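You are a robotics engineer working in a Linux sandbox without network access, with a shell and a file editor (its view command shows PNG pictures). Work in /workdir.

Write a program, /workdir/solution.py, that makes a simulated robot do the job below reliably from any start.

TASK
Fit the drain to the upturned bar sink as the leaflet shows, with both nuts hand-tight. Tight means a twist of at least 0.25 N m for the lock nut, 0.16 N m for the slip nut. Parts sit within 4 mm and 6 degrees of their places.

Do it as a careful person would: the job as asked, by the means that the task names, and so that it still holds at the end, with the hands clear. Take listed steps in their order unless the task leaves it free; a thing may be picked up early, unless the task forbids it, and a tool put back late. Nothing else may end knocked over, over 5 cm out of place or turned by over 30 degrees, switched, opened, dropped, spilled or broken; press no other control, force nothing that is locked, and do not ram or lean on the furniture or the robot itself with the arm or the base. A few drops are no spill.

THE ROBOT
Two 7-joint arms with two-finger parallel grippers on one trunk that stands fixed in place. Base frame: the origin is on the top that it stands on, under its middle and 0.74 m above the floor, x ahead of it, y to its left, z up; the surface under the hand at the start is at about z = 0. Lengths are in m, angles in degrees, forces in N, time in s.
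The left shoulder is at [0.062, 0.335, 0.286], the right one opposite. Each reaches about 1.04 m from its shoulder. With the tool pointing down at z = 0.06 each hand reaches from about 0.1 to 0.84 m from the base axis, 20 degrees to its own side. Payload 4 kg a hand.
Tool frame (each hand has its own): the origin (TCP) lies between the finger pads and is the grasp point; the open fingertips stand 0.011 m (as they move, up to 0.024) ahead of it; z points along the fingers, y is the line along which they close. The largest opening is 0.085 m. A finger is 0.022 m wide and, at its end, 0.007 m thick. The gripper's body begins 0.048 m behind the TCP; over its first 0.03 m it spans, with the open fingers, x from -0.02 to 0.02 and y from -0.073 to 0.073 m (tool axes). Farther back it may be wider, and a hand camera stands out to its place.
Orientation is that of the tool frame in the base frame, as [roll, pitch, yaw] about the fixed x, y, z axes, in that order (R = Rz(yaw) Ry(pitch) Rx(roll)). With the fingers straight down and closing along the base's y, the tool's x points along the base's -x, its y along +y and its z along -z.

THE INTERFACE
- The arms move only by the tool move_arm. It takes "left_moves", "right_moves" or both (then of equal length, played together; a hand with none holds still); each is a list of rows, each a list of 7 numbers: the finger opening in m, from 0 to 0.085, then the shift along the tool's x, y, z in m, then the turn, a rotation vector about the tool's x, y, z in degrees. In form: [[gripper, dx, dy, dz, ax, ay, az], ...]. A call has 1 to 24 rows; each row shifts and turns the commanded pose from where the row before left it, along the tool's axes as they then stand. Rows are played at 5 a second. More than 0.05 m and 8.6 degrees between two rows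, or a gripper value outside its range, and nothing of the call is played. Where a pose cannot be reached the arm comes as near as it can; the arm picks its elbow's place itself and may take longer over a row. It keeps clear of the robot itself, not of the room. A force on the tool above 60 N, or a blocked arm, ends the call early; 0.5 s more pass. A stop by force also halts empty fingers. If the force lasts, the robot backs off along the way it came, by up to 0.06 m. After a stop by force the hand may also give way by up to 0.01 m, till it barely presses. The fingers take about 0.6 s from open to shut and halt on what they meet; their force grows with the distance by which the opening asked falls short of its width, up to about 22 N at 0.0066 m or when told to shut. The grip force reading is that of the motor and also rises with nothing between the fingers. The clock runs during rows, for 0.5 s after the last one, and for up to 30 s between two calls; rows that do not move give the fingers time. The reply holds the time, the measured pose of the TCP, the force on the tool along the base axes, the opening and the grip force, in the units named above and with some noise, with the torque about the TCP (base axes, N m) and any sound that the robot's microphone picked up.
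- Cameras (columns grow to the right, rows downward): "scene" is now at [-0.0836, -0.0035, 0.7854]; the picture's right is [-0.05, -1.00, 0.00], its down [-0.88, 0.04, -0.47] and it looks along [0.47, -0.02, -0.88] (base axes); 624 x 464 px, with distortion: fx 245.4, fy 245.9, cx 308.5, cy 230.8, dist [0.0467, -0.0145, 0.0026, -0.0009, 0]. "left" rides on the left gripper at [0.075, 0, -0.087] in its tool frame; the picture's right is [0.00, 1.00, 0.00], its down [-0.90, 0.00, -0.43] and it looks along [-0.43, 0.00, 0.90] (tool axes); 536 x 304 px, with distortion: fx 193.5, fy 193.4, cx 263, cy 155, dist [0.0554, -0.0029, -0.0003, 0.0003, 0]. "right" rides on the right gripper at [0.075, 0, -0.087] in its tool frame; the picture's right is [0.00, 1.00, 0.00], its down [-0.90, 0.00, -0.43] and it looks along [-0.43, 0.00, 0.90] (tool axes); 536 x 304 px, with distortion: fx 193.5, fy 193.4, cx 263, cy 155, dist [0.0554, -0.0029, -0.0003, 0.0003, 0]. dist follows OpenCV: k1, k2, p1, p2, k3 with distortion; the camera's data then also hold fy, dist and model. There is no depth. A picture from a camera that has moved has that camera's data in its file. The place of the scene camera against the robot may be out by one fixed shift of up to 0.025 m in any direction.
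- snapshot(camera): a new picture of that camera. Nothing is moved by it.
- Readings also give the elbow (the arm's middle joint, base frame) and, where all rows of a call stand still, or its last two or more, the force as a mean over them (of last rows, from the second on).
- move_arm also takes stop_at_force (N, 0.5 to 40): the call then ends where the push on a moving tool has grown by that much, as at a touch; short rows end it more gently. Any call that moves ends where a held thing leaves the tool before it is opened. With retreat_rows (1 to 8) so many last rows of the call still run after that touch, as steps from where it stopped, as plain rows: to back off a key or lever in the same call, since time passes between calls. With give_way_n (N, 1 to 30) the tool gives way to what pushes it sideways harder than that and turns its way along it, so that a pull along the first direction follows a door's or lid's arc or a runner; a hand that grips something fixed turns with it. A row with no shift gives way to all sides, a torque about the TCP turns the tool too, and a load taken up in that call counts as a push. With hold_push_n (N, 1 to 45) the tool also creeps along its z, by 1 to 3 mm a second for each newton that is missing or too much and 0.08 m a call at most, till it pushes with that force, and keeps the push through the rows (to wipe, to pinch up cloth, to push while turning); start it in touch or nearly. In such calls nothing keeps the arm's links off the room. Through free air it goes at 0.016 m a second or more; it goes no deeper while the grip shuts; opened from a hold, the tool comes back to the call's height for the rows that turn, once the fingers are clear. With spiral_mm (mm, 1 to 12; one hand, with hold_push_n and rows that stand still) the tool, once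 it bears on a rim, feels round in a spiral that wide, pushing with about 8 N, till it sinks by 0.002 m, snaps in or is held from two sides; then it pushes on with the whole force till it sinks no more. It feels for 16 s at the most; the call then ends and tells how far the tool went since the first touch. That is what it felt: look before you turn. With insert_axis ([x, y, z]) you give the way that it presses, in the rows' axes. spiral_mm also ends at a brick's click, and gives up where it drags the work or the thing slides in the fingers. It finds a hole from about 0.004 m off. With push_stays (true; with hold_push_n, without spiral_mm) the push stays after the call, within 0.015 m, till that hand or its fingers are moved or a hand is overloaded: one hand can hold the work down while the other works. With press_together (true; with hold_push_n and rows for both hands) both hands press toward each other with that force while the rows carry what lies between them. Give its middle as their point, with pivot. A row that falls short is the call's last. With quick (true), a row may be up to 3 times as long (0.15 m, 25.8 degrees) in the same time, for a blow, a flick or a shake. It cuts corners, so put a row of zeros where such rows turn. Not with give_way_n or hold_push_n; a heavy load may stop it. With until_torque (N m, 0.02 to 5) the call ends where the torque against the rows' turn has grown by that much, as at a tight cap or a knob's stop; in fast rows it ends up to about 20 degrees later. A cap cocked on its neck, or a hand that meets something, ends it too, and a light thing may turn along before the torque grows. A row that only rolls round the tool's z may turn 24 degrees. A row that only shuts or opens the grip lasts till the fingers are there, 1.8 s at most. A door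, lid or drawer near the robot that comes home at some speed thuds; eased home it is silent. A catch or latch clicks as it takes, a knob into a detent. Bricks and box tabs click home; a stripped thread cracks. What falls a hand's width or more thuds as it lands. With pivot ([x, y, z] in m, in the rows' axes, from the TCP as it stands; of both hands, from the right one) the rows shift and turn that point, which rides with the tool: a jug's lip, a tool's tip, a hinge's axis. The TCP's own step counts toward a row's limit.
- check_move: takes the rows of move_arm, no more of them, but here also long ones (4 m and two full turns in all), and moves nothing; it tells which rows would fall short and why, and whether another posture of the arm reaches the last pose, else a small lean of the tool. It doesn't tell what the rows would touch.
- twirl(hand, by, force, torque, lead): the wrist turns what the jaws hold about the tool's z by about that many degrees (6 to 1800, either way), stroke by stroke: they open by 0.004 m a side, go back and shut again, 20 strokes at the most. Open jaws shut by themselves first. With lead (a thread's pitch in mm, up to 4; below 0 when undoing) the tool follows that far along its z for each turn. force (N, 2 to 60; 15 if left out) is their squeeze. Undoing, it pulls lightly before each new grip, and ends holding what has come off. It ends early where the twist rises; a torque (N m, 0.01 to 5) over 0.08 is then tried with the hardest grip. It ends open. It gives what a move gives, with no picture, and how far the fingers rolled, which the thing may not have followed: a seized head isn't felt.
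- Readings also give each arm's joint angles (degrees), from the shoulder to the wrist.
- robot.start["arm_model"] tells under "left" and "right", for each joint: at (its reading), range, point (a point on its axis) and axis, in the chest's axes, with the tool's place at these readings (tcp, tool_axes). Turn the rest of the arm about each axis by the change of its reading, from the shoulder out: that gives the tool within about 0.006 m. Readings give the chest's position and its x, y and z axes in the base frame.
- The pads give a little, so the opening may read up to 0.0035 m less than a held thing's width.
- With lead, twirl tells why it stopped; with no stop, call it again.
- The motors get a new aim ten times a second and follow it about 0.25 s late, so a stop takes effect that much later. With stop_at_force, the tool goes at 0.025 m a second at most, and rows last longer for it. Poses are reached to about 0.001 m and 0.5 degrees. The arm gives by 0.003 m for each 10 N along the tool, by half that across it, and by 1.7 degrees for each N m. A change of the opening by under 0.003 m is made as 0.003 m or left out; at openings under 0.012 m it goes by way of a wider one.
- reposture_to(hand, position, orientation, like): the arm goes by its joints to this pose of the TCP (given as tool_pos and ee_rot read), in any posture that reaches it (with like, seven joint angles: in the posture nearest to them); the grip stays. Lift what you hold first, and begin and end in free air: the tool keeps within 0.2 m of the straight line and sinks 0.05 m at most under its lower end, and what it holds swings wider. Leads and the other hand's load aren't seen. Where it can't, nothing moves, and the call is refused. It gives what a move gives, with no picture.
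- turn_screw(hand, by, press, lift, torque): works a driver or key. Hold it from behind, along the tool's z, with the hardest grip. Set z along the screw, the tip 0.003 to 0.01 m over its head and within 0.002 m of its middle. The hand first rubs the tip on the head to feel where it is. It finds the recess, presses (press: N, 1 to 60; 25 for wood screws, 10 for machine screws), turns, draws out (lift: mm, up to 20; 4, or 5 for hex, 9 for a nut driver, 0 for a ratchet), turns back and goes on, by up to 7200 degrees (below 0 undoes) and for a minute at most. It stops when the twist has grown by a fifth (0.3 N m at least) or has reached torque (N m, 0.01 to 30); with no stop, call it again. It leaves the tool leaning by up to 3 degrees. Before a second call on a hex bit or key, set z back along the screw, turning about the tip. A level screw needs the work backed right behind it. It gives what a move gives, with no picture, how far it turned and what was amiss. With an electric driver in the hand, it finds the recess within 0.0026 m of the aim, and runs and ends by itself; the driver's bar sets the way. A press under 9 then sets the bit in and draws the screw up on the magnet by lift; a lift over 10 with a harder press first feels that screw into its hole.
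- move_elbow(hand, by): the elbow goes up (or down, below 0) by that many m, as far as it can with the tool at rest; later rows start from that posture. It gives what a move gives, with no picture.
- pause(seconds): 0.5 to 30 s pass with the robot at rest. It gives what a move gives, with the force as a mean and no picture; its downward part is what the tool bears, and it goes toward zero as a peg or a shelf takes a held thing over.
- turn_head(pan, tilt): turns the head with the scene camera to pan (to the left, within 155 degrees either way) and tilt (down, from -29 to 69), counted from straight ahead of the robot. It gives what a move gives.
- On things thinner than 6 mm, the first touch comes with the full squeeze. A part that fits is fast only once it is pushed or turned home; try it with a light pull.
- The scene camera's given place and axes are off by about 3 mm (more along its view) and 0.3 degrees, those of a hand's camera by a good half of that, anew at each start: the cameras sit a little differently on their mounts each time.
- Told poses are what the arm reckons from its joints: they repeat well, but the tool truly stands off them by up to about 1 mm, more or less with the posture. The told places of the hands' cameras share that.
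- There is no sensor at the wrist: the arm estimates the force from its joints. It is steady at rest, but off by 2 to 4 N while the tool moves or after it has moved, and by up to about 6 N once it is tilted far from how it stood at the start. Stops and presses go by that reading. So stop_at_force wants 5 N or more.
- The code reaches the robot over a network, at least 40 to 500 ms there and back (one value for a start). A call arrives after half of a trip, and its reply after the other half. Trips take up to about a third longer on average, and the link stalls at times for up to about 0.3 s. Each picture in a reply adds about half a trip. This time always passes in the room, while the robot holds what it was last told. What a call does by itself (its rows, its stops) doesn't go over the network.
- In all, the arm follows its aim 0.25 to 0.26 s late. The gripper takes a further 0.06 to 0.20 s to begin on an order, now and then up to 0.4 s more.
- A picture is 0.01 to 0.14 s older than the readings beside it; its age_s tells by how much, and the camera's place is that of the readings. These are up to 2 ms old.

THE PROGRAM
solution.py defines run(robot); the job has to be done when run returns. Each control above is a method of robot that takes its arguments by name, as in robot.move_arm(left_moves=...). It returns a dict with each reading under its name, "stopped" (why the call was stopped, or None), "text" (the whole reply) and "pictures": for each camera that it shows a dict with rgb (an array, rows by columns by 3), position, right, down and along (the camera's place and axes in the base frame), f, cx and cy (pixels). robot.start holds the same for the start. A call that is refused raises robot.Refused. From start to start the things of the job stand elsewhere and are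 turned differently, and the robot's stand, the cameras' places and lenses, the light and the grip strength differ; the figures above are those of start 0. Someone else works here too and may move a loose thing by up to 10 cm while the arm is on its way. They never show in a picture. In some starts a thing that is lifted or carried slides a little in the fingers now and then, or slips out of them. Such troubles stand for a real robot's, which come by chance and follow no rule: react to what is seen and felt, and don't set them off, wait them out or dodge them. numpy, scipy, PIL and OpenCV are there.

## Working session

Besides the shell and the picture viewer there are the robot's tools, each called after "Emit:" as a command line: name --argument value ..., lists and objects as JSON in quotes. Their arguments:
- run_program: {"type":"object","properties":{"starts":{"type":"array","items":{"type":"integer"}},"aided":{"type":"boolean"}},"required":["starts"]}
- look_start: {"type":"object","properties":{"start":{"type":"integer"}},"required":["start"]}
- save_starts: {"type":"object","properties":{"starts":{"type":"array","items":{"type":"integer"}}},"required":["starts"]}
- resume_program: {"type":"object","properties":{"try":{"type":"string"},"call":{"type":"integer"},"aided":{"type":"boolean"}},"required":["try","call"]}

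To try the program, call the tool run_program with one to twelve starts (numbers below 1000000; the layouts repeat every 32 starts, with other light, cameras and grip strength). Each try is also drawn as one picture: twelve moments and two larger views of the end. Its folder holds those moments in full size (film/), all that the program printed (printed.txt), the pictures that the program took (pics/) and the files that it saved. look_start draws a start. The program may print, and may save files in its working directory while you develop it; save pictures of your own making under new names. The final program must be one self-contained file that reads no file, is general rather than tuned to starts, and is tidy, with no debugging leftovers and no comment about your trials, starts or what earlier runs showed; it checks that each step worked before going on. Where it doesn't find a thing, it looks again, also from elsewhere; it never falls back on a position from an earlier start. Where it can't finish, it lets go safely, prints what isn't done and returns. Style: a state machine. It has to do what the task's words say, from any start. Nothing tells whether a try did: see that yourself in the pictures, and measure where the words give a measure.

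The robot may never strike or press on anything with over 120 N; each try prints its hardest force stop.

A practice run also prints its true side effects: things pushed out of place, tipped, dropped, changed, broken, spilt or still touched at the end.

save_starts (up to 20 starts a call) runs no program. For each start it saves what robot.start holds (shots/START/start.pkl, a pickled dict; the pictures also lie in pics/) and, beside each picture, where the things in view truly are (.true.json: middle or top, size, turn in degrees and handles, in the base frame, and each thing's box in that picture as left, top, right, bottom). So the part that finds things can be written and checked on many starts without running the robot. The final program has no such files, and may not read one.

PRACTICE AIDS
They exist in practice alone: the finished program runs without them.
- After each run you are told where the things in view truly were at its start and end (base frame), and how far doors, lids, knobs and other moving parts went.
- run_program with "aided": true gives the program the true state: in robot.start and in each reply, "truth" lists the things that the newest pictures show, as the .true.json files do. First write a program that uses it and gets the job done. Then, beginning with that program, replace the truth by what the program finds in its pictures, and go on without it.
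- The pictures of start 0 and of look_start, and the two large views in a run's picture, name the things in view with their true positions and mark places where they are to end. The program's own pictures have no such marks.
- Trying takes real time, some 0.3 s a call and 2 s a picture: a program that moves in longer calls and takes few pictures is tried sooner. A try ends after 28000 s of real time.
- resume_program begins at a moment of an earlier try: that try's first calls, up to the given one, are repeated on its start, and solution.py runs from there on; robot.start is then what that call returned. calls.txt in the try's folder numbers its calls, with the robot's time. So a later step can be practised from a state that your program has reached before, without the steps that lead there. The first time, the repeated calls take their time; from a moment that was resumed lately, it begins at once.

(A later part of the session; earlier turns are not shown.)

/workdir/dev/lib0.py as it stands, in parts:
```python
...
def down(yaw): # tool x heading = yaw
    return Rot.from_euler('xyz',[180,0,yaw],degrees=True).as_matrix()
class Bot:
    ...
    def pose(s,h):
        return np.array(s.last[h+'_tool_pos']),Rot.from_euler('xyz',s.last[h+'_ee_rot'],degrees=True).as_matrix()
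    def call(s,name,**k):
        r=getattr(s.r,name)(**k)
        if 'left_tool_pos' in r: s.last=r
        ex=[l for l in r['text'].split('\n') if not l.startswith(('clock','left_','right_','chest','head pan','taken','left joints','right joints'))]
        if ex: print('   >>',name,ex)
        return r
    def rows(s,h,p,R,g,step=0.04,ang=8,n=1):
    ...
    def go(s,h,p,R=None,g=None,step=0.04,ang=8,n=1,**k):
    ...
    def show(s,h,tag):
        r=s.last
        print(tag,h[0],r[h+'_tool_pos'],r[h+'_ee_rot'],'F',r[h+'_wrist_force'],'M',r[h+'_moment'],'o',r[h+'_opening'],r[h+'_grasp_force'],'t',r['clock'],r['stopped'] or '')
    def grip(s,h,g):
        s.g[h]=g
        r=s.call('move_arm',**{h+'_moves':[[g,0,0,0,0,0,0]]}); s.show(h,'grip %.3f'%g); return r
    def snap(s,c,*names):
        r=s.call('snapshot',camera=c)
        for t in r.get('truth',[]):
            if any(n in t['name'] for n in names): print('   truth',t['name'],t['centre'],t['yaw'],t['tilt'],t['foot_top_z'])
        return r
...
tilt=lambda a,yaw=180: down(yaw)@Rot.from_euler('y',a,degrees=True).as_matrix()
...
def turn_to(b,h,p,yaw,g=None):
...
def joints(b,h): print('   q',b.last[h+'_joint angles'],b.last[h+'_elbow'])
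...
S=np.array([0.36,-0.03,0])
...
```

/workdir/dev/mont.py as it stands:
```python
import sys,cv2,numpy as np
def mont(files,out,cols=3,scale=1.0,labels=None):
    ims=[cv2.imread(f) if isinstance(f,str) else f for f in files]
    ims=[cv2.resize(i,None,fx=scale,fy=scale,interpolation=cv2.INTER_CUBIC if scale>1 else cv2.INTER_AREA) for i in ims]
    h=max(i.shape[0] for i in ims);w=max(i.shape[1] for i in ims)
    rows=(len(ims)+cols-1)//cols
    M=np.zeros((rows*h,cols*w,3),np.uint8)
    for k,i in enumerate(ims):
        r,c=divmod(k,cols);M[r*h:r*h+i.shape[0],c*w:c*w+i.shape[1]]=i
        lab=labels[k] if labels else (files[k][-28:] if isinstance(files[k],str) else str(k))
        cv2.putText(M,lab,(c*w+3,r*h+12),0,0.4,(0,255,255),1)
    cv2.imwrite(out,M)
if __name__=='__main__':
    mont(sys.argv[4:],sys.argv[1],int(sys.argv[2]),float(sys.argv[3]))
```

View /workdir/dev/m.png

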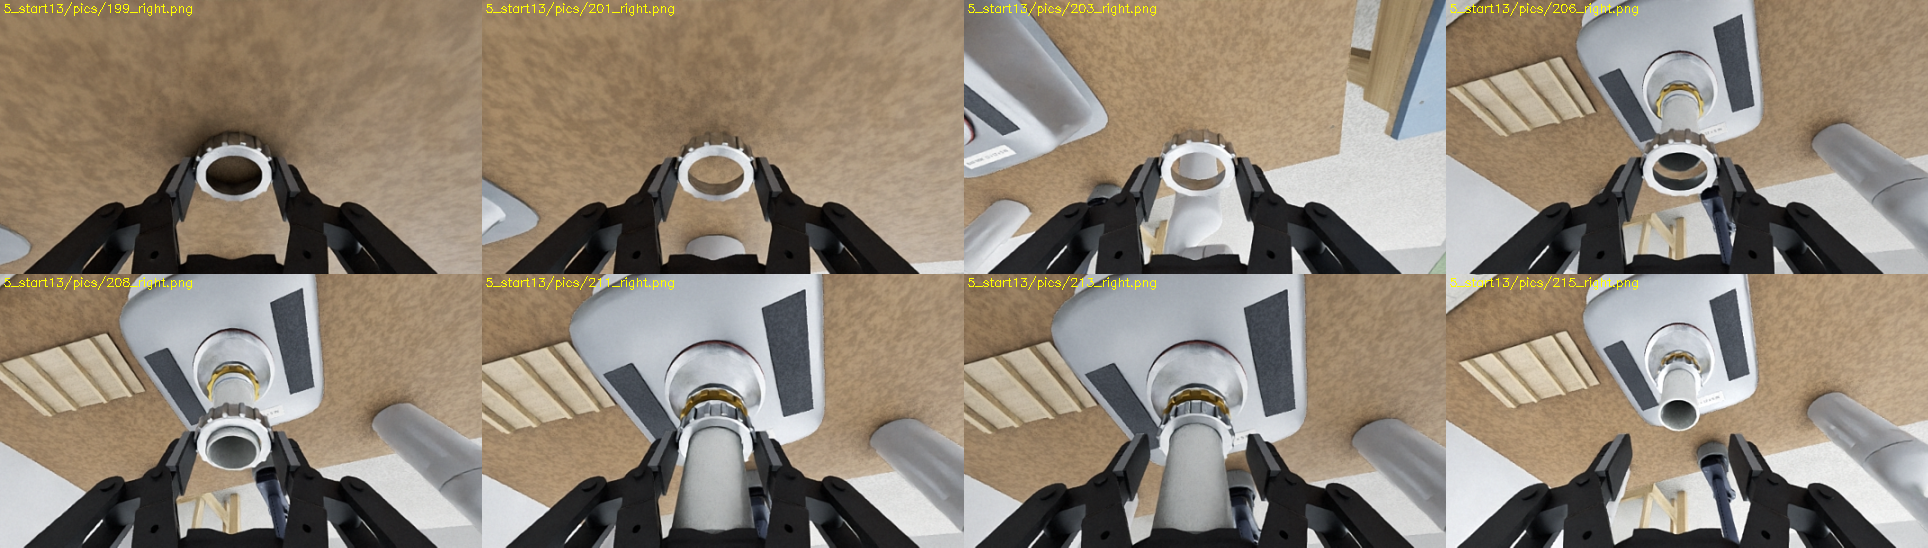

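```bash
cd /workdir; tail -1 runs/015_start13/calls.txt; cat >> dev/lib0.py <<'E'
def side_pose(ax,phi,zc,th=45,hc=0.002,up=True):
    # lowest pad corner at height zc, hc from the axis toward the lean
    R=tilt(th,phi+180) if up else tilt(-th,phi)
    C=np.array([ax[0]+hc*np.cos(np.radians(phi)),ax[1]+hc*np.sin(np.radians(phi)),zc])
    return C-R@np.array([-0.011 if up else 0.011,0,0.0195]),R
def arc_rows(b,h,poses,g):
    p0,R0=b.pose(h);rows=[]
    for p,R in poses:
        rows.append([g,*(R0.T@(p-p0)),*Rot.from_matrix(R0.T@R).as_rotvec(degrees=True)]);p0,R0=p,R
    return [[float(v) for v in r] for r in rows]
def arc(b,h,ax,a0,a1,z0,z1,g,step=7,**k):
    n=int(np.ceil(abs(a1-a0)/step))
    P=[side_pose(ax,a0+(a1-a0)*i/n,z0+(z1-z0)*i/n) for i in range(1,n+1)]
    b.g[h]=g
    r=b.call('move_arm',**{h+'_moves':arc_rows(b,h,P,g)},**k)
    p,R=b.pose(h); F=np.array(r[h+'_wrist_force']);M=np.array(r[h+'_moment'])+np.cross(p-[ax[0],ax[1],p[2]],F)
    b.show(h,'arc %d Mz %.2f err %s'%(a1,M[2],np.round((p-P[-1][0])*1000,1)))
    return r
E
cat dev/lib0.py > solution.py; cat >> solution.py <<'E'
def run(robot):
    b=Bot(robot)
    h='right'
    n='slip nut'
    S[:2]=[0.3592,-0.031]
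    p,R=side_pose(S,225,0.194)
    turn_to(b,h,p+[0,0,0.14],45,g=0.072)
    b.go(h,p+[0,0,0.12],R);joints(b,h)
    b.go(h,p,R,step=0.01,stop_at_force=6);joints(b,h);b.snap(h,n,'tailp')
    for sg in(1,-1):
        P=[side_pose(S,225+sg*8*i,0.194) for i in range(1,24)]
        b.call('check_move',right_moves=arc_rows(b,h,P,0.072))
    b.go('left',[0.3,0.2,0.33],down(-90)); b.go('left',*side_pose([0.36,0.06],90,0.21,up=False)) if 0 else None
    z=0.194
    for k in range(2):
        arc(b,h,S,225 if k==0 else 195,315,z,z,0.072);joints(b,h)
        b.grip(h,0.0);b.snap(h,n)
        for a in (315,275,235):
            arc(b,h,S,a,a-40,z,z-0.0022/9,0.0);z-=0.0022/9;joints(b,h)
        b.snap(h,n,'tailp','sink')
        b.grip(h,0.072);b.snap(h,n)
E
```

```text
178 414.8 s snapshot
```

Emit:
resume_program --try "015_start13" --call 178 --aided true

```text
start 13: the program ran to its end; ended at 457 s after 25 calls; force stops 0; side effects: none; picture: runs/016_start13/film.png
truly, at the start (base frame, m): rubber gasket middle [0.421, 0.375, 0.02], turned -95.0 degrees; friction ring middle [0.408, 0.24, 0.019], turned -95.0 degrees; lock shell middle [0.297, -0.276, 0.021], turned -75.0 degrees; tailpiece washer middle [0.39, -0.53, 0.006], turned -53.0 degrees; flanged tailpiece middle [0.146, -0.225, 0.038], turned 103.0 degrees; lock nut middle [0.448, -0.413, 0.005], turned 114.0 degrees; slip nut middle [0.257, -0.409, 0.008], turned 103.0 degrees; bar sink middle [0.36, -0.03, 0.097], turned -90.0 degrees
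truly, at the end (base frame, m): lock shell middle [0.359, -0.031, 0.153], turned -154.0 degrees; tailpiece washer middle [0.359, -0.031, 0.196], turned -53.0 degrees; flanged tailpiece middle [0.359, -0.031, 0.233], turned 100.0 degrees; slip nut middle [0.359, -0.031, 0.198], turned -132.0 degrees; bar sink middle [0.359, -0.031, 0.097], turned -90.0 degrees; seal rest middle [0.415, 0.308, 0.009], turned -95.0 degrees; drain leaflet middle [0.655, 0.314, 0.133], turned -85.0 degrees
 11.9, 124.2, 114.6, -55.0, -48.0] [0.1869, -0.2838, 0.6839]
arc 235 Mz 0.34 err [-0.4 -0.2 -0.3] r [0.3542, -0.0378, 0.2148] [180.0, -44.6, 54.8] F [4.2, -3.7, 5.1] M [-0.25, 0.41, 0.29] o 0.0573 20.6 t 435.6 
   q [39.3, 5.6, 6.0, 143.3, 54.0, -19.1, -37.2] [0.0959, -0.308, 0.7052]
arc 195 Mz 0.22 err [-0.5 -0.6 -0.4] r [0.351, -0.0337, 0.2144] [-179.8, -45.0, 15.2] F [3.0, -4.1, 5.9] M [-0.13, 0.76, 0.18] o 0.0573 20.9 t 439.0 
   q [89.6, 11.3, 21.5, 136.9, -94.7, -30.9, 49.6] [0.066, -0.2449, 0.6979]
   truth tailpiece washer [0.36, -0.03, 0.196] -53.0 0 [0.191, 0.202]
   truth flanged tailpiece [0.36, -0.03, 0.233] 100.0 0 [0.195, 0.271]
   truth slip nut [0.36, -0.03, 0.198] -17.0 0 [0.191, 0.206]
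   truth bar sink [0.36, -0.03, 0.097] -90.0 0 [0.0, 0.193]
grip 0.072 r [0.351, -0.0314, 0.214] [-179.1, -45.2, 14.8] F [2.3, -1.6, 2.4] M [0.19, 0.52, 0.23] o 0.0725 0.0 t 440.1 
   truth slip nut [0.36, -0.03, 0.198] -17.0 0 [0.191, 0.206]
arc 315 Mz -0.04 err [-0.7 -1.2  0.5] r [0.3642, -0.0379, 0.2153] [-179.5, -45.0, 134.7] F [-2.0, 0.9, 3.1] M [-0.33, -0.51, -0.03] o 0.0725 0.0 t 446.5 
   q [15.3, 34.4, -2.0, 94.9, 141.7, -78.8, -45.0] [0.291, -0.272, 0.6332]
grip 0.000 r [0.366, -0.0368, 0.2159] [-179.9, -45.1, 134.7] F [-0.2, 2.1, 4.3] M [-0.14, -0.44, -0.16] o 0.0577 20.6 t 448.2 
   truth slip nut [0.36, -0.031, 0.198] -16.0 0 [0.191, 0.206]
arc 275 Mz 0.11 err [0.3 0.7 0.5] r [0.3602, -0.0383, 0.2151] [179.5, -45.1, 95.5] F [5.6, 3.9, 3.2] M [-0.04, -0.07, 0.07] o 0.0573 19.9 t 450.1 
   q [13.4, 18.9, 0.6, 123.8, 116.3, -51.7, -49.4] [0.1939, -0.304, 0.6843]
arc 235 Mz 0.37 err [0.4 1.  0.5] r [0.355, -0.0366, 0.2148] [179.6, -44.9, 55.3] F [6.3, 1.9, 3.4] M [0.01, 0.26, 0.34] o 0.0573 19.3 t 452.2 
   q [36.4, 5.9, 2.8, 143.3, 51.8, -19.2, -34.7] [0.0979, -0.3088, 0.704]
arc 195 Mz 0.47 err [-0.3 -0.5  0.2] r [0.3512, -0.0336, 0.2143] [-179.8, -44.8, 15.0] F [8.2, -0.3, 7.3] M [0.19, 0.53, 0.45] o 0.057 19.0 t 455.7 
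   q [84.1, 11.2, 15.1, 136.5, -95.2, -32.4, 50.0] [0.074, -0.2481, 0.6981]
   truth tailpiece washer [0.359, -0.031, 0.196] -53.0 0 [0.191, 0.202]
   truth flanged tailpiece [0.359, -0.031, 0.233] 100.0 0 [0.195, 0.271]
   truth slip nut [0.359, -0.031, 0.198] -132.0 0 [0.19, 0.205]
   truth bar sink [0.359, -0.031, 0.097] -90.0 0 [0.0, 0.193]
grip 0.072 r [0.3512, -0.0336, 0.2142] [-179.8, -44.8, 15.0] F [3.7, -2.9, 3.1] M [0.27, 0.65, 0.42] o 0.0725 0.0 t 457.2 
   truth slip nut [0.359, -0.031, 0.198] -132.0 0 [0.19, 0.205]
```

```bash
cd /workdir; D=$(ls -d runs/* | tail -1); cut -c1-900 $D/printed.txt | head -22; F=$(ls $D/pics/*right.png | tail -4); python3 dev/mont.py dev/m.png 4 0.9 $F
```

```text
go [ 0.3535 -0.0367  0.3556] r [0.3543, -0.0358, 0.3559] [-179.9, 0.3, 44.6] F [-1.4, -0.3, -0.5] M [-0.05, -0.19, -0.07] o 0.0736 0.1 t 417.3 
go [ 0.3535 -0.0367  0.3356] r [0.353, -0.0377, 0.3352] [179.8, -45.4, 45.1] F [2.3, -1.5, 3.4] M [0.04, 0.53, 0.2] o 0.0736 0.1 t 419.2 
   q [24.2, -11.8, -16.2, 128.8, -18.8, 18.1, 19.1] [-0.0182, -0.371, 0.697]
go [ 0.3535 -0.0367  0.2156] r [0.3539, -0.0364, 0.2157] [179.9, -44.4, 45.1] F [1.3, -0.9, 4.0] M [-0.03, 0.5, 0.24] o 0.0733 0.1 t 424.6 
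   q [76.5, 4.6, 34.5, 144.7, 16.5, -13.5, -15.7] [0.075, -0.2949, 0.705]
   truth tailpiece washer [0.36, -0.03, 0.196] -53.0 0 [0.191, 0.202]
   truth flanged tailpiece [0.36, -0.031, 0.233] 100.0 0 [0.195, 0.271]
   truth slip nut [0.36, -0.031, 0.199] 103.0 0 [0.192, 0.207]
   >> check_move ['right hand would fall short: row 23 (row 23: joint 5, 6 at its end (1 is at the shoulder); short by 0.002 m and 4.0 degrees; another posture of the arm reaches the last pose)']
   >> check_move ['right hand would fall short: row 13, 14, 15, 16, 17, 18, 19, 20, 21, 22, 23 (row 13: the arm would meet the other arm; short by 0.001 m and 5.0 degrees; another posture of the arm reaches the last pose)']
go [0.3  0.2  0.33] l [0.2998, 0.2, 0.3295] [179.9, 0.2, -90.2] F [-0.6, 0.9, -1.2] M [-0.32, 0.01, 0.19] o 0.0847 0.0 t 426.0 
arc 315 Mz -0.06 err [ 0.6 -1.1 -1.3] r [0.3655, -0.0378, 0.2143] [179.4, -45.0, 135.8] F [-0.9, 0.3, 2.7] M [-0.22, -0.39, -0.06] o 0.0736 0.1 t 429.8 
   q [21.8, 34.4, 8.2, 95.3, 137.5, -81.7, -40.0] [0.2831, -0.2471, 0.633]
grip 0.000 r [0.3662, -0.0375, 0.2155] [179.2, -45.0, 135.9] F [1.8, 0.3, 4.2] M [-0.14, -0.16, -0.07] o 0.0573 21.0 t 431.5 
   truth slip nut [0.359, -0.031, 0.199] 104.0 0 [0.192, 0.207]
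arc 275 Mz 0.15 err [ 0.2 -1.  -0.1] r [0.3601, -0.04, 0.2152] [179.7, -44.8, 94.9] F [3.1, -2.4, 4.9] M [-0.21, -0.2, 0.12] o 0.0573 21.0 t 433.6 
   q [22.3, 18.6, 11.9, 124.2, 114.6, -55.0, -48.0] [0.1869, -0.2838, 0.6839]
arc 235 Mz 0.34 err [-0.4 -0.2 -0.3] r [0.3542, -0.0378, 0.2148] [180.0, -44.6, 54.8] F [4.2, -3.7, 5.1] M [-0.25, 0.41, 0.29] o 0.0573 20.6 t 435.6 
   q [39.3, 5.6, 6.0, 143.3, 54.0, -19.1, -37.2] [0.0959, -0.308, 0.7052]
arc 195 Mz 0.22 err [-0.5 -0.6 -0.4] r [0.351, -0.0337, 0.2144] [-179.8, -45.0, 15.2] F [3.0, -4.1, 5.9] M [-0.13, 0.76, 0.18] o 0.0573 20.9 t 439.0 
   q [89.6, 11.3, 21.5, 136.9, -94.7, -30.9, 49.6] [0.066, -0.2449, 0.6979]
   truth tailpiece washer [0.36, -0.03, 0.196] -53.0 0 [0.191, 0.202]
```

View /workdir/dev/m.png

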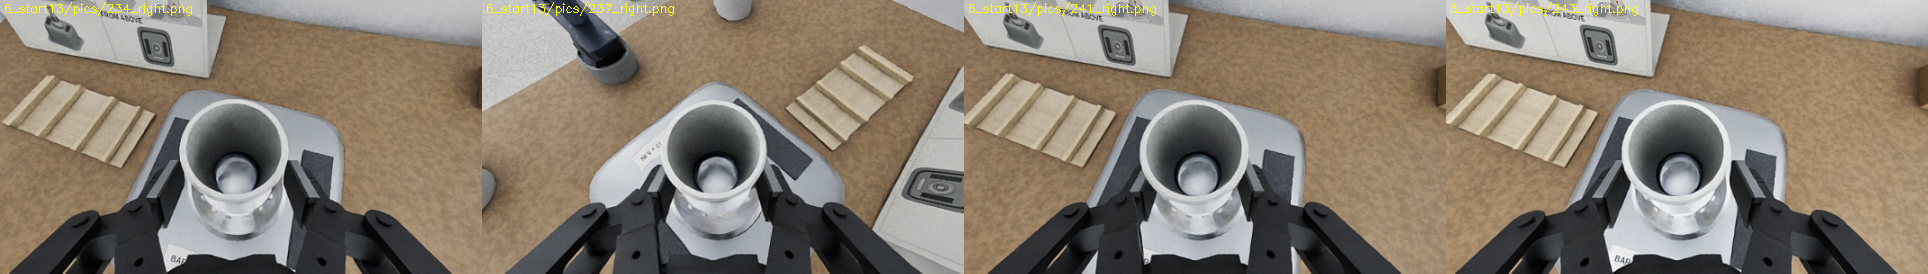

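```bash
cd /workdir; ls; ls dev runs; cat dev/lib0.py; cat solution.py | tail -60
```

```text
dev
pics
runs
shots
solution.py
start0
dev:
lay.py
lay.txt
lib0.py
m.png
mont.py
vis.py

runs:
002_start1
004_start0
005_start0
006_start0
007_start0
008_start13
009_start13
010_start13
011_start1
011_start11
011_start13
011_start15
011_start2
011_start5
012_start13
013_start13
014_start13
015_start13
016_start13
import numpy as np, os, sys, pickle
from scipy.spatial.transform import Rotation as Rot
def down(yaw): # tool x heading = yaw
    return Rot.from_euler('xyz',[180,0,yaw],degrees=True).as_matrix()
class Bot:
    def __init__(s,robot):
        s.r=robot; s.last=robot.start
        s.g={h:min(0.085,s.last[h+'_opening']) for h in('left','right')}
    def pose(s,h):
        return np.array(s.last[h+'_tool_pos']),Rot.from_euler('xyz',s.last[h+'_ee_rot'],degrees=True).as_matrix()
    def call(s,name,**k):
        r=getattr(s.r,name)(**k)
        if 'left_tool_pos' in r: s.last=r
        ex=[l for l in r['text'].split('\n') if not l.startswith(('clock','left_','right_','chest','head pan','taken','left joints','right joints'))]
        if ex: print('   >>',name,ex)
        return r
    def rows(s,h,p,R,g,step=0.04,ang=8,n=1):
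        p0,R0=s.pose(h)
        rv=Rot.from_matrix(R0.T@R).as_rotvec()
        n=max(n,int(np.ceil(max(np.linalg.norm(p-p0)/step,np.degrees(np.linalg.norm(rv))/ang))))
        out=[];Rc=R0
        for i in range(n):
            out.append([g,*(Rc.T@(p-p0)/n),*np.degrees(rv/n)])
            Rc=Rc@Rot.from_rotvec(rv/n).as_matrix()
        return [[float(v) for v in r] for r in out]
    def go(s,h,p,R=None,g=None,step=0.04,ang=8,n=1,**k):
        if R is None:R=s.pose(h)[1]
        if g is None:g=s.g[h]
        s.g[h]=g
        rows=s.rows(h,np.array(p,float),R,g,step,ang,n)
        for i in range(0,len(rows),24):
            r=s.call('move_arm',**{h+'_moves':rows[i:i+24]},**k)
            if r['stopped']:break
        s.show(h,'go %s'%np.round(p,4))
        return r
    def show(s,h,tag):
        r=s.last
        print(tag,h[0],r[h+'_tool_pos'],r[h+'_ee_rot'],'F',r[h+'_wrist_force'],'M',r[h+'_moment'],'o',r[h+'_opening'],r[h+'_grasp_force'],'t',r['clock'],r['stopped'] or '')
    def grip(s,h,g):
        s.g[h]=g
        r=s.call('move_arm',**{h+'_moves':[[g,0,0,0,0,0,0]]}); s.show(h,'grip %.3f'%g); return r
    def snap(s,c,*names):
        r=s.call('snapshot',camera=c)
        for t in r.get('truth',[]):
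            if any(n in t['name'] for n in names): print('   truth',t['name'],t['centre'],t['yaw'],t['tilt'],t['foot_top_z'])
        return r
    def cam_to(s,h,target,dist,R,**k):
        al=R@np.array([-0.4307,0,0.9025]); c=np.array(target)-dist*al
        return s.go(h,c-R@np.array([0.075,0,-0.087]),R,**k)

tilt=lambda a,yaw=180: down(yaw)@Rot.from_euler('y',a,degrees=True).as_matrix()
SH={'left':np.array([0.062,0.335,0.286]),'right':np.array([0.062,-0.335,0.286])}
def tip(o): return np.interp(o,[0,.02,.034,.044,.058,.07,.085],[.024,.0243,.0232,.0222,.0195,.0165,.011])
def azim(h,p): d=p-SH[h]; return np.degrees(np.arctan2(d[1],d[0]))
def reach(h,p,yaw=None):
    yaw=azim(h,p) if yaw is None else yaw
    for a in range(0,50,2):
        R=tilt(-a,yaw)
        if np.linalg.norm(p-0.3095*R[:,2]-SH[h])>0.262: return R,a
def turn_to(b,h,p,yaw,g=None):
    # turn the way joint 7 allows
    p0,R0=b.pose(h); y0=np.degrees(np.arctan2(R0[1,0],R0[0,0]))
    w=lambda a:(a+180)%360-180
    j=b.last[h+'_joint angles'][6]*(1 if h=='right' else -1)
    d=w(yaw-azim(h,p))-j+w(azim(h,p)-azim(h,p0)); d=w(yaw-y0)+360*round((d-w(yaw-y0))/360)
    n=int(abs(d)//120)+1
    for i in range(1,n+1): r=b.go(h,p0+(p-p0)*i/n,down(y0+d*i/n),g=g)
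    return r
def joints(b,h): print('   q',b.last[h+'_joint angles'],b.last[h+'_elbow'])
def pick(b,h,n,c,w,ztip,og):
    R,a=reach(h,np.array([c[0],c[1],ztip+0.02])); ar=np.radians(a)
    p=np.array([c[0],c[1],ztip+0.011*np.sin(ar)])-tip(w)*R[:,2]
    print('pick',n,'tilt',a)
    turn_to(b,h,np.array([*(p-0.26*R[:,2])[:2],0.3]),azim(h,p),g=og); joints(b,h)
    b.go(h,p-0.08*R[:,2],R); b.snap(h,n)
    b.go(h,p,R,step=0.01); joints(b,h)
    b.grip(h,0.0); b.snap(h,n)
    p,R=b.pose(h)
    b.go(h,p+[0,0,0.03],R,step=0.015); b.snap(h,n)
    b.go(h,p+[0,0,0.27],R); b.snap(h,n);joints(b,h)
    return R,a,R.T@(np.array([c[0],c[1],0])-p)
S=np.array([0.36,-0.03,0])
def where(b,n):
    for cam in ('scene','right','left'):
        for t in b.call('snapshot',camera=cam)['truth']:
            if t['name']==n: return np.array(t['centre'])
def fetch(b,h,n,w,ztip,og,zfoot=0.22,yaw=None):
    for k in range(4):
        c=where(b,n)
        R,a,off=pick(b,h,n,c,w,ztip,og)
        if b.last[h+'_opening']<0.01: continue
        r=b.go(h,S+[0,0,max(0.24,zfoot)]-R@off,R);joints(b,h)
        if b.last[h+'_opening']<0.01: continue
        r=b.go(h,S+[0,0,zfoot]-R@off,R,step=0.01);b.snap(h,n)
        if b.last[h+'_opening']<0.01: continue
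        return R,off
    raise SystemExit
def side_pose(ax,phi,zc,th=45,hc=0.002,up=True):
    # lowest pad corner at height zc, hc from the axis toward the lean
    R=tilt(th,phi+180) if up else tilt(-th,phi)
    C=np.array([ax[0]+hc*np.cos(np.radians(phi)),ax[1]+hc*np.sin(np.radians(phi)),zc])
    return C-R@np.array([-0.011 if up else 0.011,0,0.0195]),R
def arc_rows(b,h,poses,g):
    p0,R0=b.pose(h);rows=[]
    for p,R in poses:
        rows.append([g,*(R0.T@(p-p0)),*Rot.from_matrix(R0.T@R).as_rotvec(degrees=True)]);p0,R0=p,R
    return [[float(v) for v in r] for r in rows]
def arc(b,h,ax,a0,a1,z0,z1,g,step=7,**k):
    n=int(np.ceil(abs(a1-a0)/step))
    P=[side_pose(ax,a0+(a1-a0)*i/n,z0+(z1-z0)*i/n) for i in range(1,n+1)]
    b.g[h]=g
    r=b.call('move_arm',**{h+'_moves':arc_rows(b,h,P,g)},**k)
    p,R=b.pose(h); F=np.array(r[h+'_wrist_force']);M=np.array(r[h+'_moment'])+np.cross(p-[ax[0],ax[1],p[2]],F)
    b.show(h,'arc %d Mz %.2f err %s'%(a1,M[2],np.round((p-P[-1][0])*1000,1)))
    return r
    b.grip(h,0.0); b.snap(h,n)
    p,R=b.pose(h)
    b.go(h,p+[0,0,0.03],R,step=0.015); b.snap(h,n)
    b.go(h,p+[0,0,0.27],R); b.snap(h,n);joints(b,h)
    return R,a,R.T@(np.array([c[0],c[1],0])-p)
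S=np.array([0.36,-0.03,0])
def where(b,n):
    for cam in ('scene','right','left'):
        for t in b.call('snapshot',camera=cam)['truth']:
            if t['name']==n: return np.array(t['centre'])
def fetch(b,h,n,w,ztip,og,zfoot=0.22,yaw=None):
    for k in range(4):
        c=where(b,n)
        R,a,off=pick(b,h,n,c,w,ztip,og)
        if b.last[h+'_opening']<0.01: continue
        r=b.go(h,S+[0,0,max(0.24,zfoot)]-R@off,R);joints(b,h)
        if b.last[h+'_opening']<0.01: continue
        r=b.go(h,S+[0,0,zfoot]-R@off,R,step=0.01);b.snap(h,n)
        if b.last[h+'_opening']<0.01: continue
        return R,off
    raise SystemExit
def side_pose(ax,phi,zc,th=45,hc=0.002,up=True):
    # lowest pad corner at height zc, hc from the axis toward the lean
    R=tilt(th,phi+180) if up else tilt(-th,phi)
    C=np.array([ax[0]+hc*np.cos(np.radians(phi)),ax[1]+hc*np.sin(np.radians(phi)),zc])
    return C-R@np.array([-0.011 if up else 0.011,0,0.0195]),R
def arc_rows(b,h,poses,g):
    p0,R0=b.pose(h);rows=[]
    for p,R in poses:
        rows.append([g,*(R0.T@(p-p0)),*Rot.from_matrix(R0.T@R).as_rotvec(degrees=True)]);p0,R0=p,R
    return [[float(v) for v in r] for r in rows]
def arc(b,h,ax,a0,a1,z0,z1,g,step=7,**k):
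    n=int(np.ceil(abs(a1-a0)/step))
    P=[side_pose(ax,a0+(a1-a0)*i/n,z0+(z1-z0)*i/n) for i in range(1,n+1)]
    b.g[h]=g
    r=b.call('move_arm',**{h+'_moves':arc_rows(b,h,P,g)},**k)
    p,R=b.pose(h); F=np.array(r[h+'_wrist_force']);M=np.array(r[h+'_moment'])+np.cross(p-[ax[0],ax[1],p[2]],F)
    b.show(h,'arc %d Mz %.2f err %s'%(a1,M[2],np.round((p-P[-1][0])*1000,1)))
    return r
def run(robot):
    b=Bot(robot)
    h='right'
    n='slip nut'
    S[:2]=[0.3592,-0.031]
    p,R=side_pose(S,225,0.194)
    turn_to(b,h,p+[0,0,0.14],45,g=0.072)
    b.go(h,p+[0,0,0.12],R);joints(b,h)
    b.go(h,p,R,step=0.01,stop_at_force=6);joints(b,h);b.snap(h,n,'tailp')
    for sg in(1,-1):
        P=[side_pose(S,225+sg*8*i,0.194) for i in range(1,24)]
        b.call('check_move',right_moves=arc_rows(b,h,P,0.072))
    b.go('left',[0.3,0.2,0.33],down(-90)); b.go('left',*side_pose([0.36,0.06],90,0.21,up=False)) if 0 else None
    z=0.194
    for k in range(2):
        arc(b,h,S,225 if k==0 else 195,315,z,z,0.072);joints(b,h)
        b.grip(h,0.0);b.snap(h,n)
        for a in (315,275,235):
            arc(b,h,S,a,a-40,z,z-0.0022/9,0.0);z-=0.0022/9;joints(b,h)
        b.snap(h,n,'tailp','sink')
        b.grip(h,0.072);b.snap(h,n)
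```

```bash
cd /workdir; cat dev/vis.py; cat dev/mont.py; head -40 dev/lay.txt; cat shots/0/pics/000_scene.true.json | head -80
```

```text
import json,cv2,numpy as np
def load(f):
    p=json.load(open(f.replace('.png','.json')))
    for k in('position','right','down','along','dist'):p[k]=np.array(p[k],float)
    p['rgb']=cv2.imread(f)[:,:,::-1].copy()
    return p
def project(p,X):
    d=np.asarray(X,float)-p['position']
    z=d@p['along'];x=d@p['right']/z;y=d@p['down']/z
    k1,k2,p1,p2,k3=p['dist'];r2=x*x+y*y;s=1+k1*r2+k2*r2**2+k3*r2**3
    u=x*s+2*p1*x*y+p2*(r2+2*x*x);v=y*s+p1*(r2+2*y*y)+2*p2*x*y
    return np.stack([p['f']*u+p['cx'],p['fy']*v+p['cy']],-1)
def plane(p,c,a,b,half,res,grid=0.01):
    n=int(2*half/res);t=(np.arange(n)-n/2)*res
    X=np.array(c)+t[None,:,None]*np.array(a)+t[:,None,None]*np.array(b)
    uv=project(p,X).astype(np.float32)
    im=cv2.remap(p['rgb'],uv[...,0],uv[...,1],cv2.INTER_CUBIC)[:,:,::-1].copy()
    if grid:
        for k in range(-20,21):
            q=int(n/2+k*grid/res)
            if 0<=q<n:
                for r in range(-20,21):
                    w=int(n/2+r*grid/res)
                    if 0<=w<n: cv2.circle(im,(q,w),2 if (k==0 or r==0) else 1,(0,0,255) if (k==0 or r==0) else (0,200,0),-1)
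    return im
def top(p,c,half,res,grid=0.01): return plane(p,c,[0,-1,0],[-1,0,0],half,res,grid)
import sys,cv2,numpy as np
def mont(files,out,cols=3,scale=1.0,labels=None):
    ims=[cv2.imread(f) if isinstance(f,str) else f for f in files]
    ims=[cv2.resize(i,None,fx=scale,fy=scale,interpolation=cv2.INTER_CUBIC if scale>1 else cv2.INTER_AREA) for i in ims]
    h=max(i.shape[0] for i in ims);w=max(i.shape[1] for i in ims)
    rows=(len(ims)+cols-1)//cols
    M=np.zeros((rows*h,cols*w,3),np.uint8)
    for k,i in enumerate(ims):
        r,c=divmod(k,cols);M[r*h:r*h+i.shape[0],c*w:c*w+i.shape[1]]=i
        lab=labels[k] if labels else (files[k][-28:] if isinstance(files[k],str) else str(k))
        cv2.putText(M,lab,(c*w+3,r*h+12),0,0.4,(0,255,255),1)
    cv2.imwrite(out,M)
if __name__=='__main__':
    mont(sys.argv[4:],sys.argv[1],int(sys.argv[2]),float(sys.argv[3]))
-- 0 [0.4592, 0.0228, 0.367] [0.2949, -0.2343, 0.4366] [-2.7, 61.7] [-0.0836 -0.0035  0.7854] [-0.0001, 0.0001, 0.2859]
    bar sink             [0.36, -0.03, 0.097] [0.3, 0.3, 0.193] -90.0 0 [0.0, 0.193]
    drain leaflet        [0.484, 0.365, 0.133] [0.42, 0.193, 0.265] -87.0 0 [0.0, 0.265]
    flanged tailpiece    [0.102, -0.212, 0.038] [0.044, 0.044, 0.076] -66.0 0 [0.0, 0.076]
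    friction ring        [0.262, 0.237, 0.019] [0.108, 0.108, 0.002] -98.0 0 [0.018, 0.02]
    lock nut             [0.64, -0.148, 0.005] [0.058, 0.058, 0.009] 97.0 0 [0.0, 0.009]
    lock shell           [0.301, -0.322, 0.021] [0.107, 0.107, 0.042] -14.0 0 [0.0, 0.042]
    rubber gasket        [0.282, 0.372, 0.02] [0.108, 0.108, 0.003] -98.0 0 [0.018, 0.021]
    slip nut             [0.559, -0.33, 0.008] [0.058, 0.058, 0.015] 98.0 0 [0.0, 0.015]
    tailpiece washer     [0.188, -0.421, 0.006] [0.044, 0.044, 0.012] -9.0 0 [0.0, 0.012]
-- 1 [0.4601, -0.0266, 0.4202] [0.3937, -0.3745, 0.3395] [6.9, 68.7] [-0.0953  0.0079  0.7768] [0.0, -0.0, 0.2857]
    bar sink             [0.36, -0.03, 0.097] [0.3, 0.3, 0.193] -90.0 0 [0.0, 0.193]
    flanged tailpiece    [0.147, -0.325, 0.038] [0.044, 0.044, 0.076] 84.0 0 [0.0, 0.076]
    friction ring        [0.356, 0.228, 0.019] [0.108, 0.108, 0.002] -66.0 0 [0.018, 0.02]
    lock nut             [0.535, -0.333, 0.005] [0.058, 0.058, 0.009] -54.0 0 [0.0, 0.009]
    lock shell           [0.411, -0.294, 0.021] [0.107, 0.107, 0.042] -179.0 0 [0.0, 0.042]
    rubber gasket        [0.301, 0.352, 0.02] [0.108, 0.108, 0.003] -66.0 0 [0.018, 0.021]
    sink clip carton     [0.68, -0.51, 0.04] [0.14, 0.1, 0.08] -97.0 0 [0.0, 0.08]
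    slip nut             [0.226, -0.254, 0.008] [0.058, 0.058, 0.015] 29.0 0 [0.0, 0.015]
-- 2 [0.4599, -0.0154, 0.4011] [0.4615, -0.5676, 0.331] [-5.7, 65.4] [-0.0897 -0.0069  0.7807] [-0.0, 0.0001, 0.2857]
    bar sink             [0.36, -0.03, 0.097] [0.3, 0.3, 0.193] -90.0 0 [0.0, 0.193]
    flanged tailpiece    [0.278, -0.488, 0.038] [0.044, 0.044, 0.076] 59.0 0 [0.0, 0.076]
    friction ring        [0.268, 0.221, 0.019] [0.108, 0.108, 0.002] -86.0 0 [0.018, 0.02]
    lock nut             [0.446, -0.503, 0.005] [0.058, 0.058, 0.009] 171.0 0 [0.0, 0.009]
    lock shell           [0.049, -0.149, 0.021] [0.107, 0.107, 0.042] 179.0 0 [0.0, 0.042]
    rubber gasket        [0.258, 0.357, 0.02] [0.108, 0.108, 0.003] -86.0 0 [0.018, 0.021]
    sink clip carton     [0.68, -0.51, 0.04] [0.14, 0.1, 0.08] -97.0 0 [0.0, 0.08]
    slip nut             [0.281, -0.26, 0.008] [0.058, 0.058, 0.015] 101.0 0 [0.0, 0.015]
    tailpiece washer     [0.466, -0.374, 0.006] [0.044, 0.044, 0.012] -70.0 0 [0.0, 0.012]
-- 3 [0.4589, -0.0302, 0.4272] [0.0622, -0.6771, 0.3962] [-31.1, 62.9] [-0.0962 -0.0385  0.7837] [-0.0, 0.0001, 0.2859]
    bar sink             [0.36, -0.23, 0.097] [0.3, 0.3, 0.193] -90.0 0 [0.0, 0.193]
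    drain leaflet        [0.545, 0.183, 0.133] [0.42, 0.193, 0.265] -94.0 0 [0.0, 0.265]
    flanged tailpiece    [0.416, -0.552, 0.038] [0.044, 0.044, 0.076] -87.0 0 [0.0, 0.076]
    friction ring        [0.213, 0.031, 0.019] [0.108, 0.108, 0.002] -68.0 0 [0.018, 0.02]
    lock nut             [0.304, -0.463, 0.005] [0.058, 0.058, 0.009] -70.0 0 [0.0, 0.009]
    lock shell           [0.049, -0.494, 0.021] [0.107, 0.107, 0.042] 88.0 0 [0.0, 0.042]
    rubber gasket        [0.162, 0.158, 0.02] [0.108, 0.108, 0.003] -68.0 0 [0.018, 0.021]
    slip nut             [0.342, -0.706, 0.008] [0.058, 0.058, 0.015] -178.0 0 [0.0, 0.015]
    tailpiece washer     [0.198, -0.502, 0.006] [0.044, 0.044, 0.012] 17.0 0 [0.0, 0.012]
-- 4 [0.4595, -0.0051, 0.3642] [0.3252, -0.3263, 0.3851] [-10.7, 60.3] [-0.0826 -0.0147  0.7873] [0.0001, -0.0003, 0.2859]
{"time_s": 0.0, "things": [{"name": "rubber gasket", "centre": [0.282, 0.372, 0.02], "size": [0.108, 0.108, 0.003], "yaw": -98.0, "tilt": 0, "foot_top_z": [0.018, 0.021], "box": [174, 234, 209, 265]}, {"name": "friction ring", "centre": [0.262, 0.237, 0.019], "size": [0.108, 0.108, 0.002], "yaw": -98.0, "tilt": 0, "foot_top_z": [0.018, 0.02], "box": [215, 238, 249, 269]}, {"name": "lock shell", "centre": [0.301, -0.322, 0.021], "size": [0.107, 0.107, 0.042], "yaw": -14.0, "tilt": 0, "foot_top_z": [0.0, 0.042], "box": [381, 224, 414, 253]}, {"name": "tailpiece washer", "centre": [0.188, -0.421, 0.006], "size": [0.044, 0.044, 0.012], "yaw": -9.0, "tilt": 0, "foot_top_z": [0.0, 0.012], "box": [429, 262, 443, 275]}, {"name": "flanged tailpiece", "centre": [0.102, -0.212, 0.038], "size": [0.044, 0.044, 0.076], "yaw": -66.0, "tilt": 0, "foot_top_z": [0.0, 0.076], "box": [369, 285, 389, 305]}, {"name": "lock nut", "centre": [0.64, -0.148, 0.005],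 "size": [0.058, 0.058, 0.009], "yaw": 97.0, "tilt": 0, "foot_top_z": [0.0, 0.009], "box": [331, 160, 344, 172]}, {"name": "slip nut", "centre": [0.559, -0.33, 0.008], "size": [0.058, 0.058, 0.015], "yaw": 98.0, "tilt": 0, "foot_top_z": [0.0, 0.015], "box": [378, 172, 394, 186]}, {"name": "bar sink", "centre": [0.36, -0.03, 0.097], "size": [0.3, 0.3, 0.193], "yaw": -90.0, "tilt": 0, "foot_top_z": [0.0, 0.193], "box": [269, 179, 357, 268]}, {"name": "drain leaflet", "centre": [0.484, 0.365, 0.133], "size": [0.42, 0.193, 0.265], "yaw": -87.0, "tilt": 0, "foot_top_z": [0.0, 0.265], "box": [110, 128, 262, 228]}]}
```

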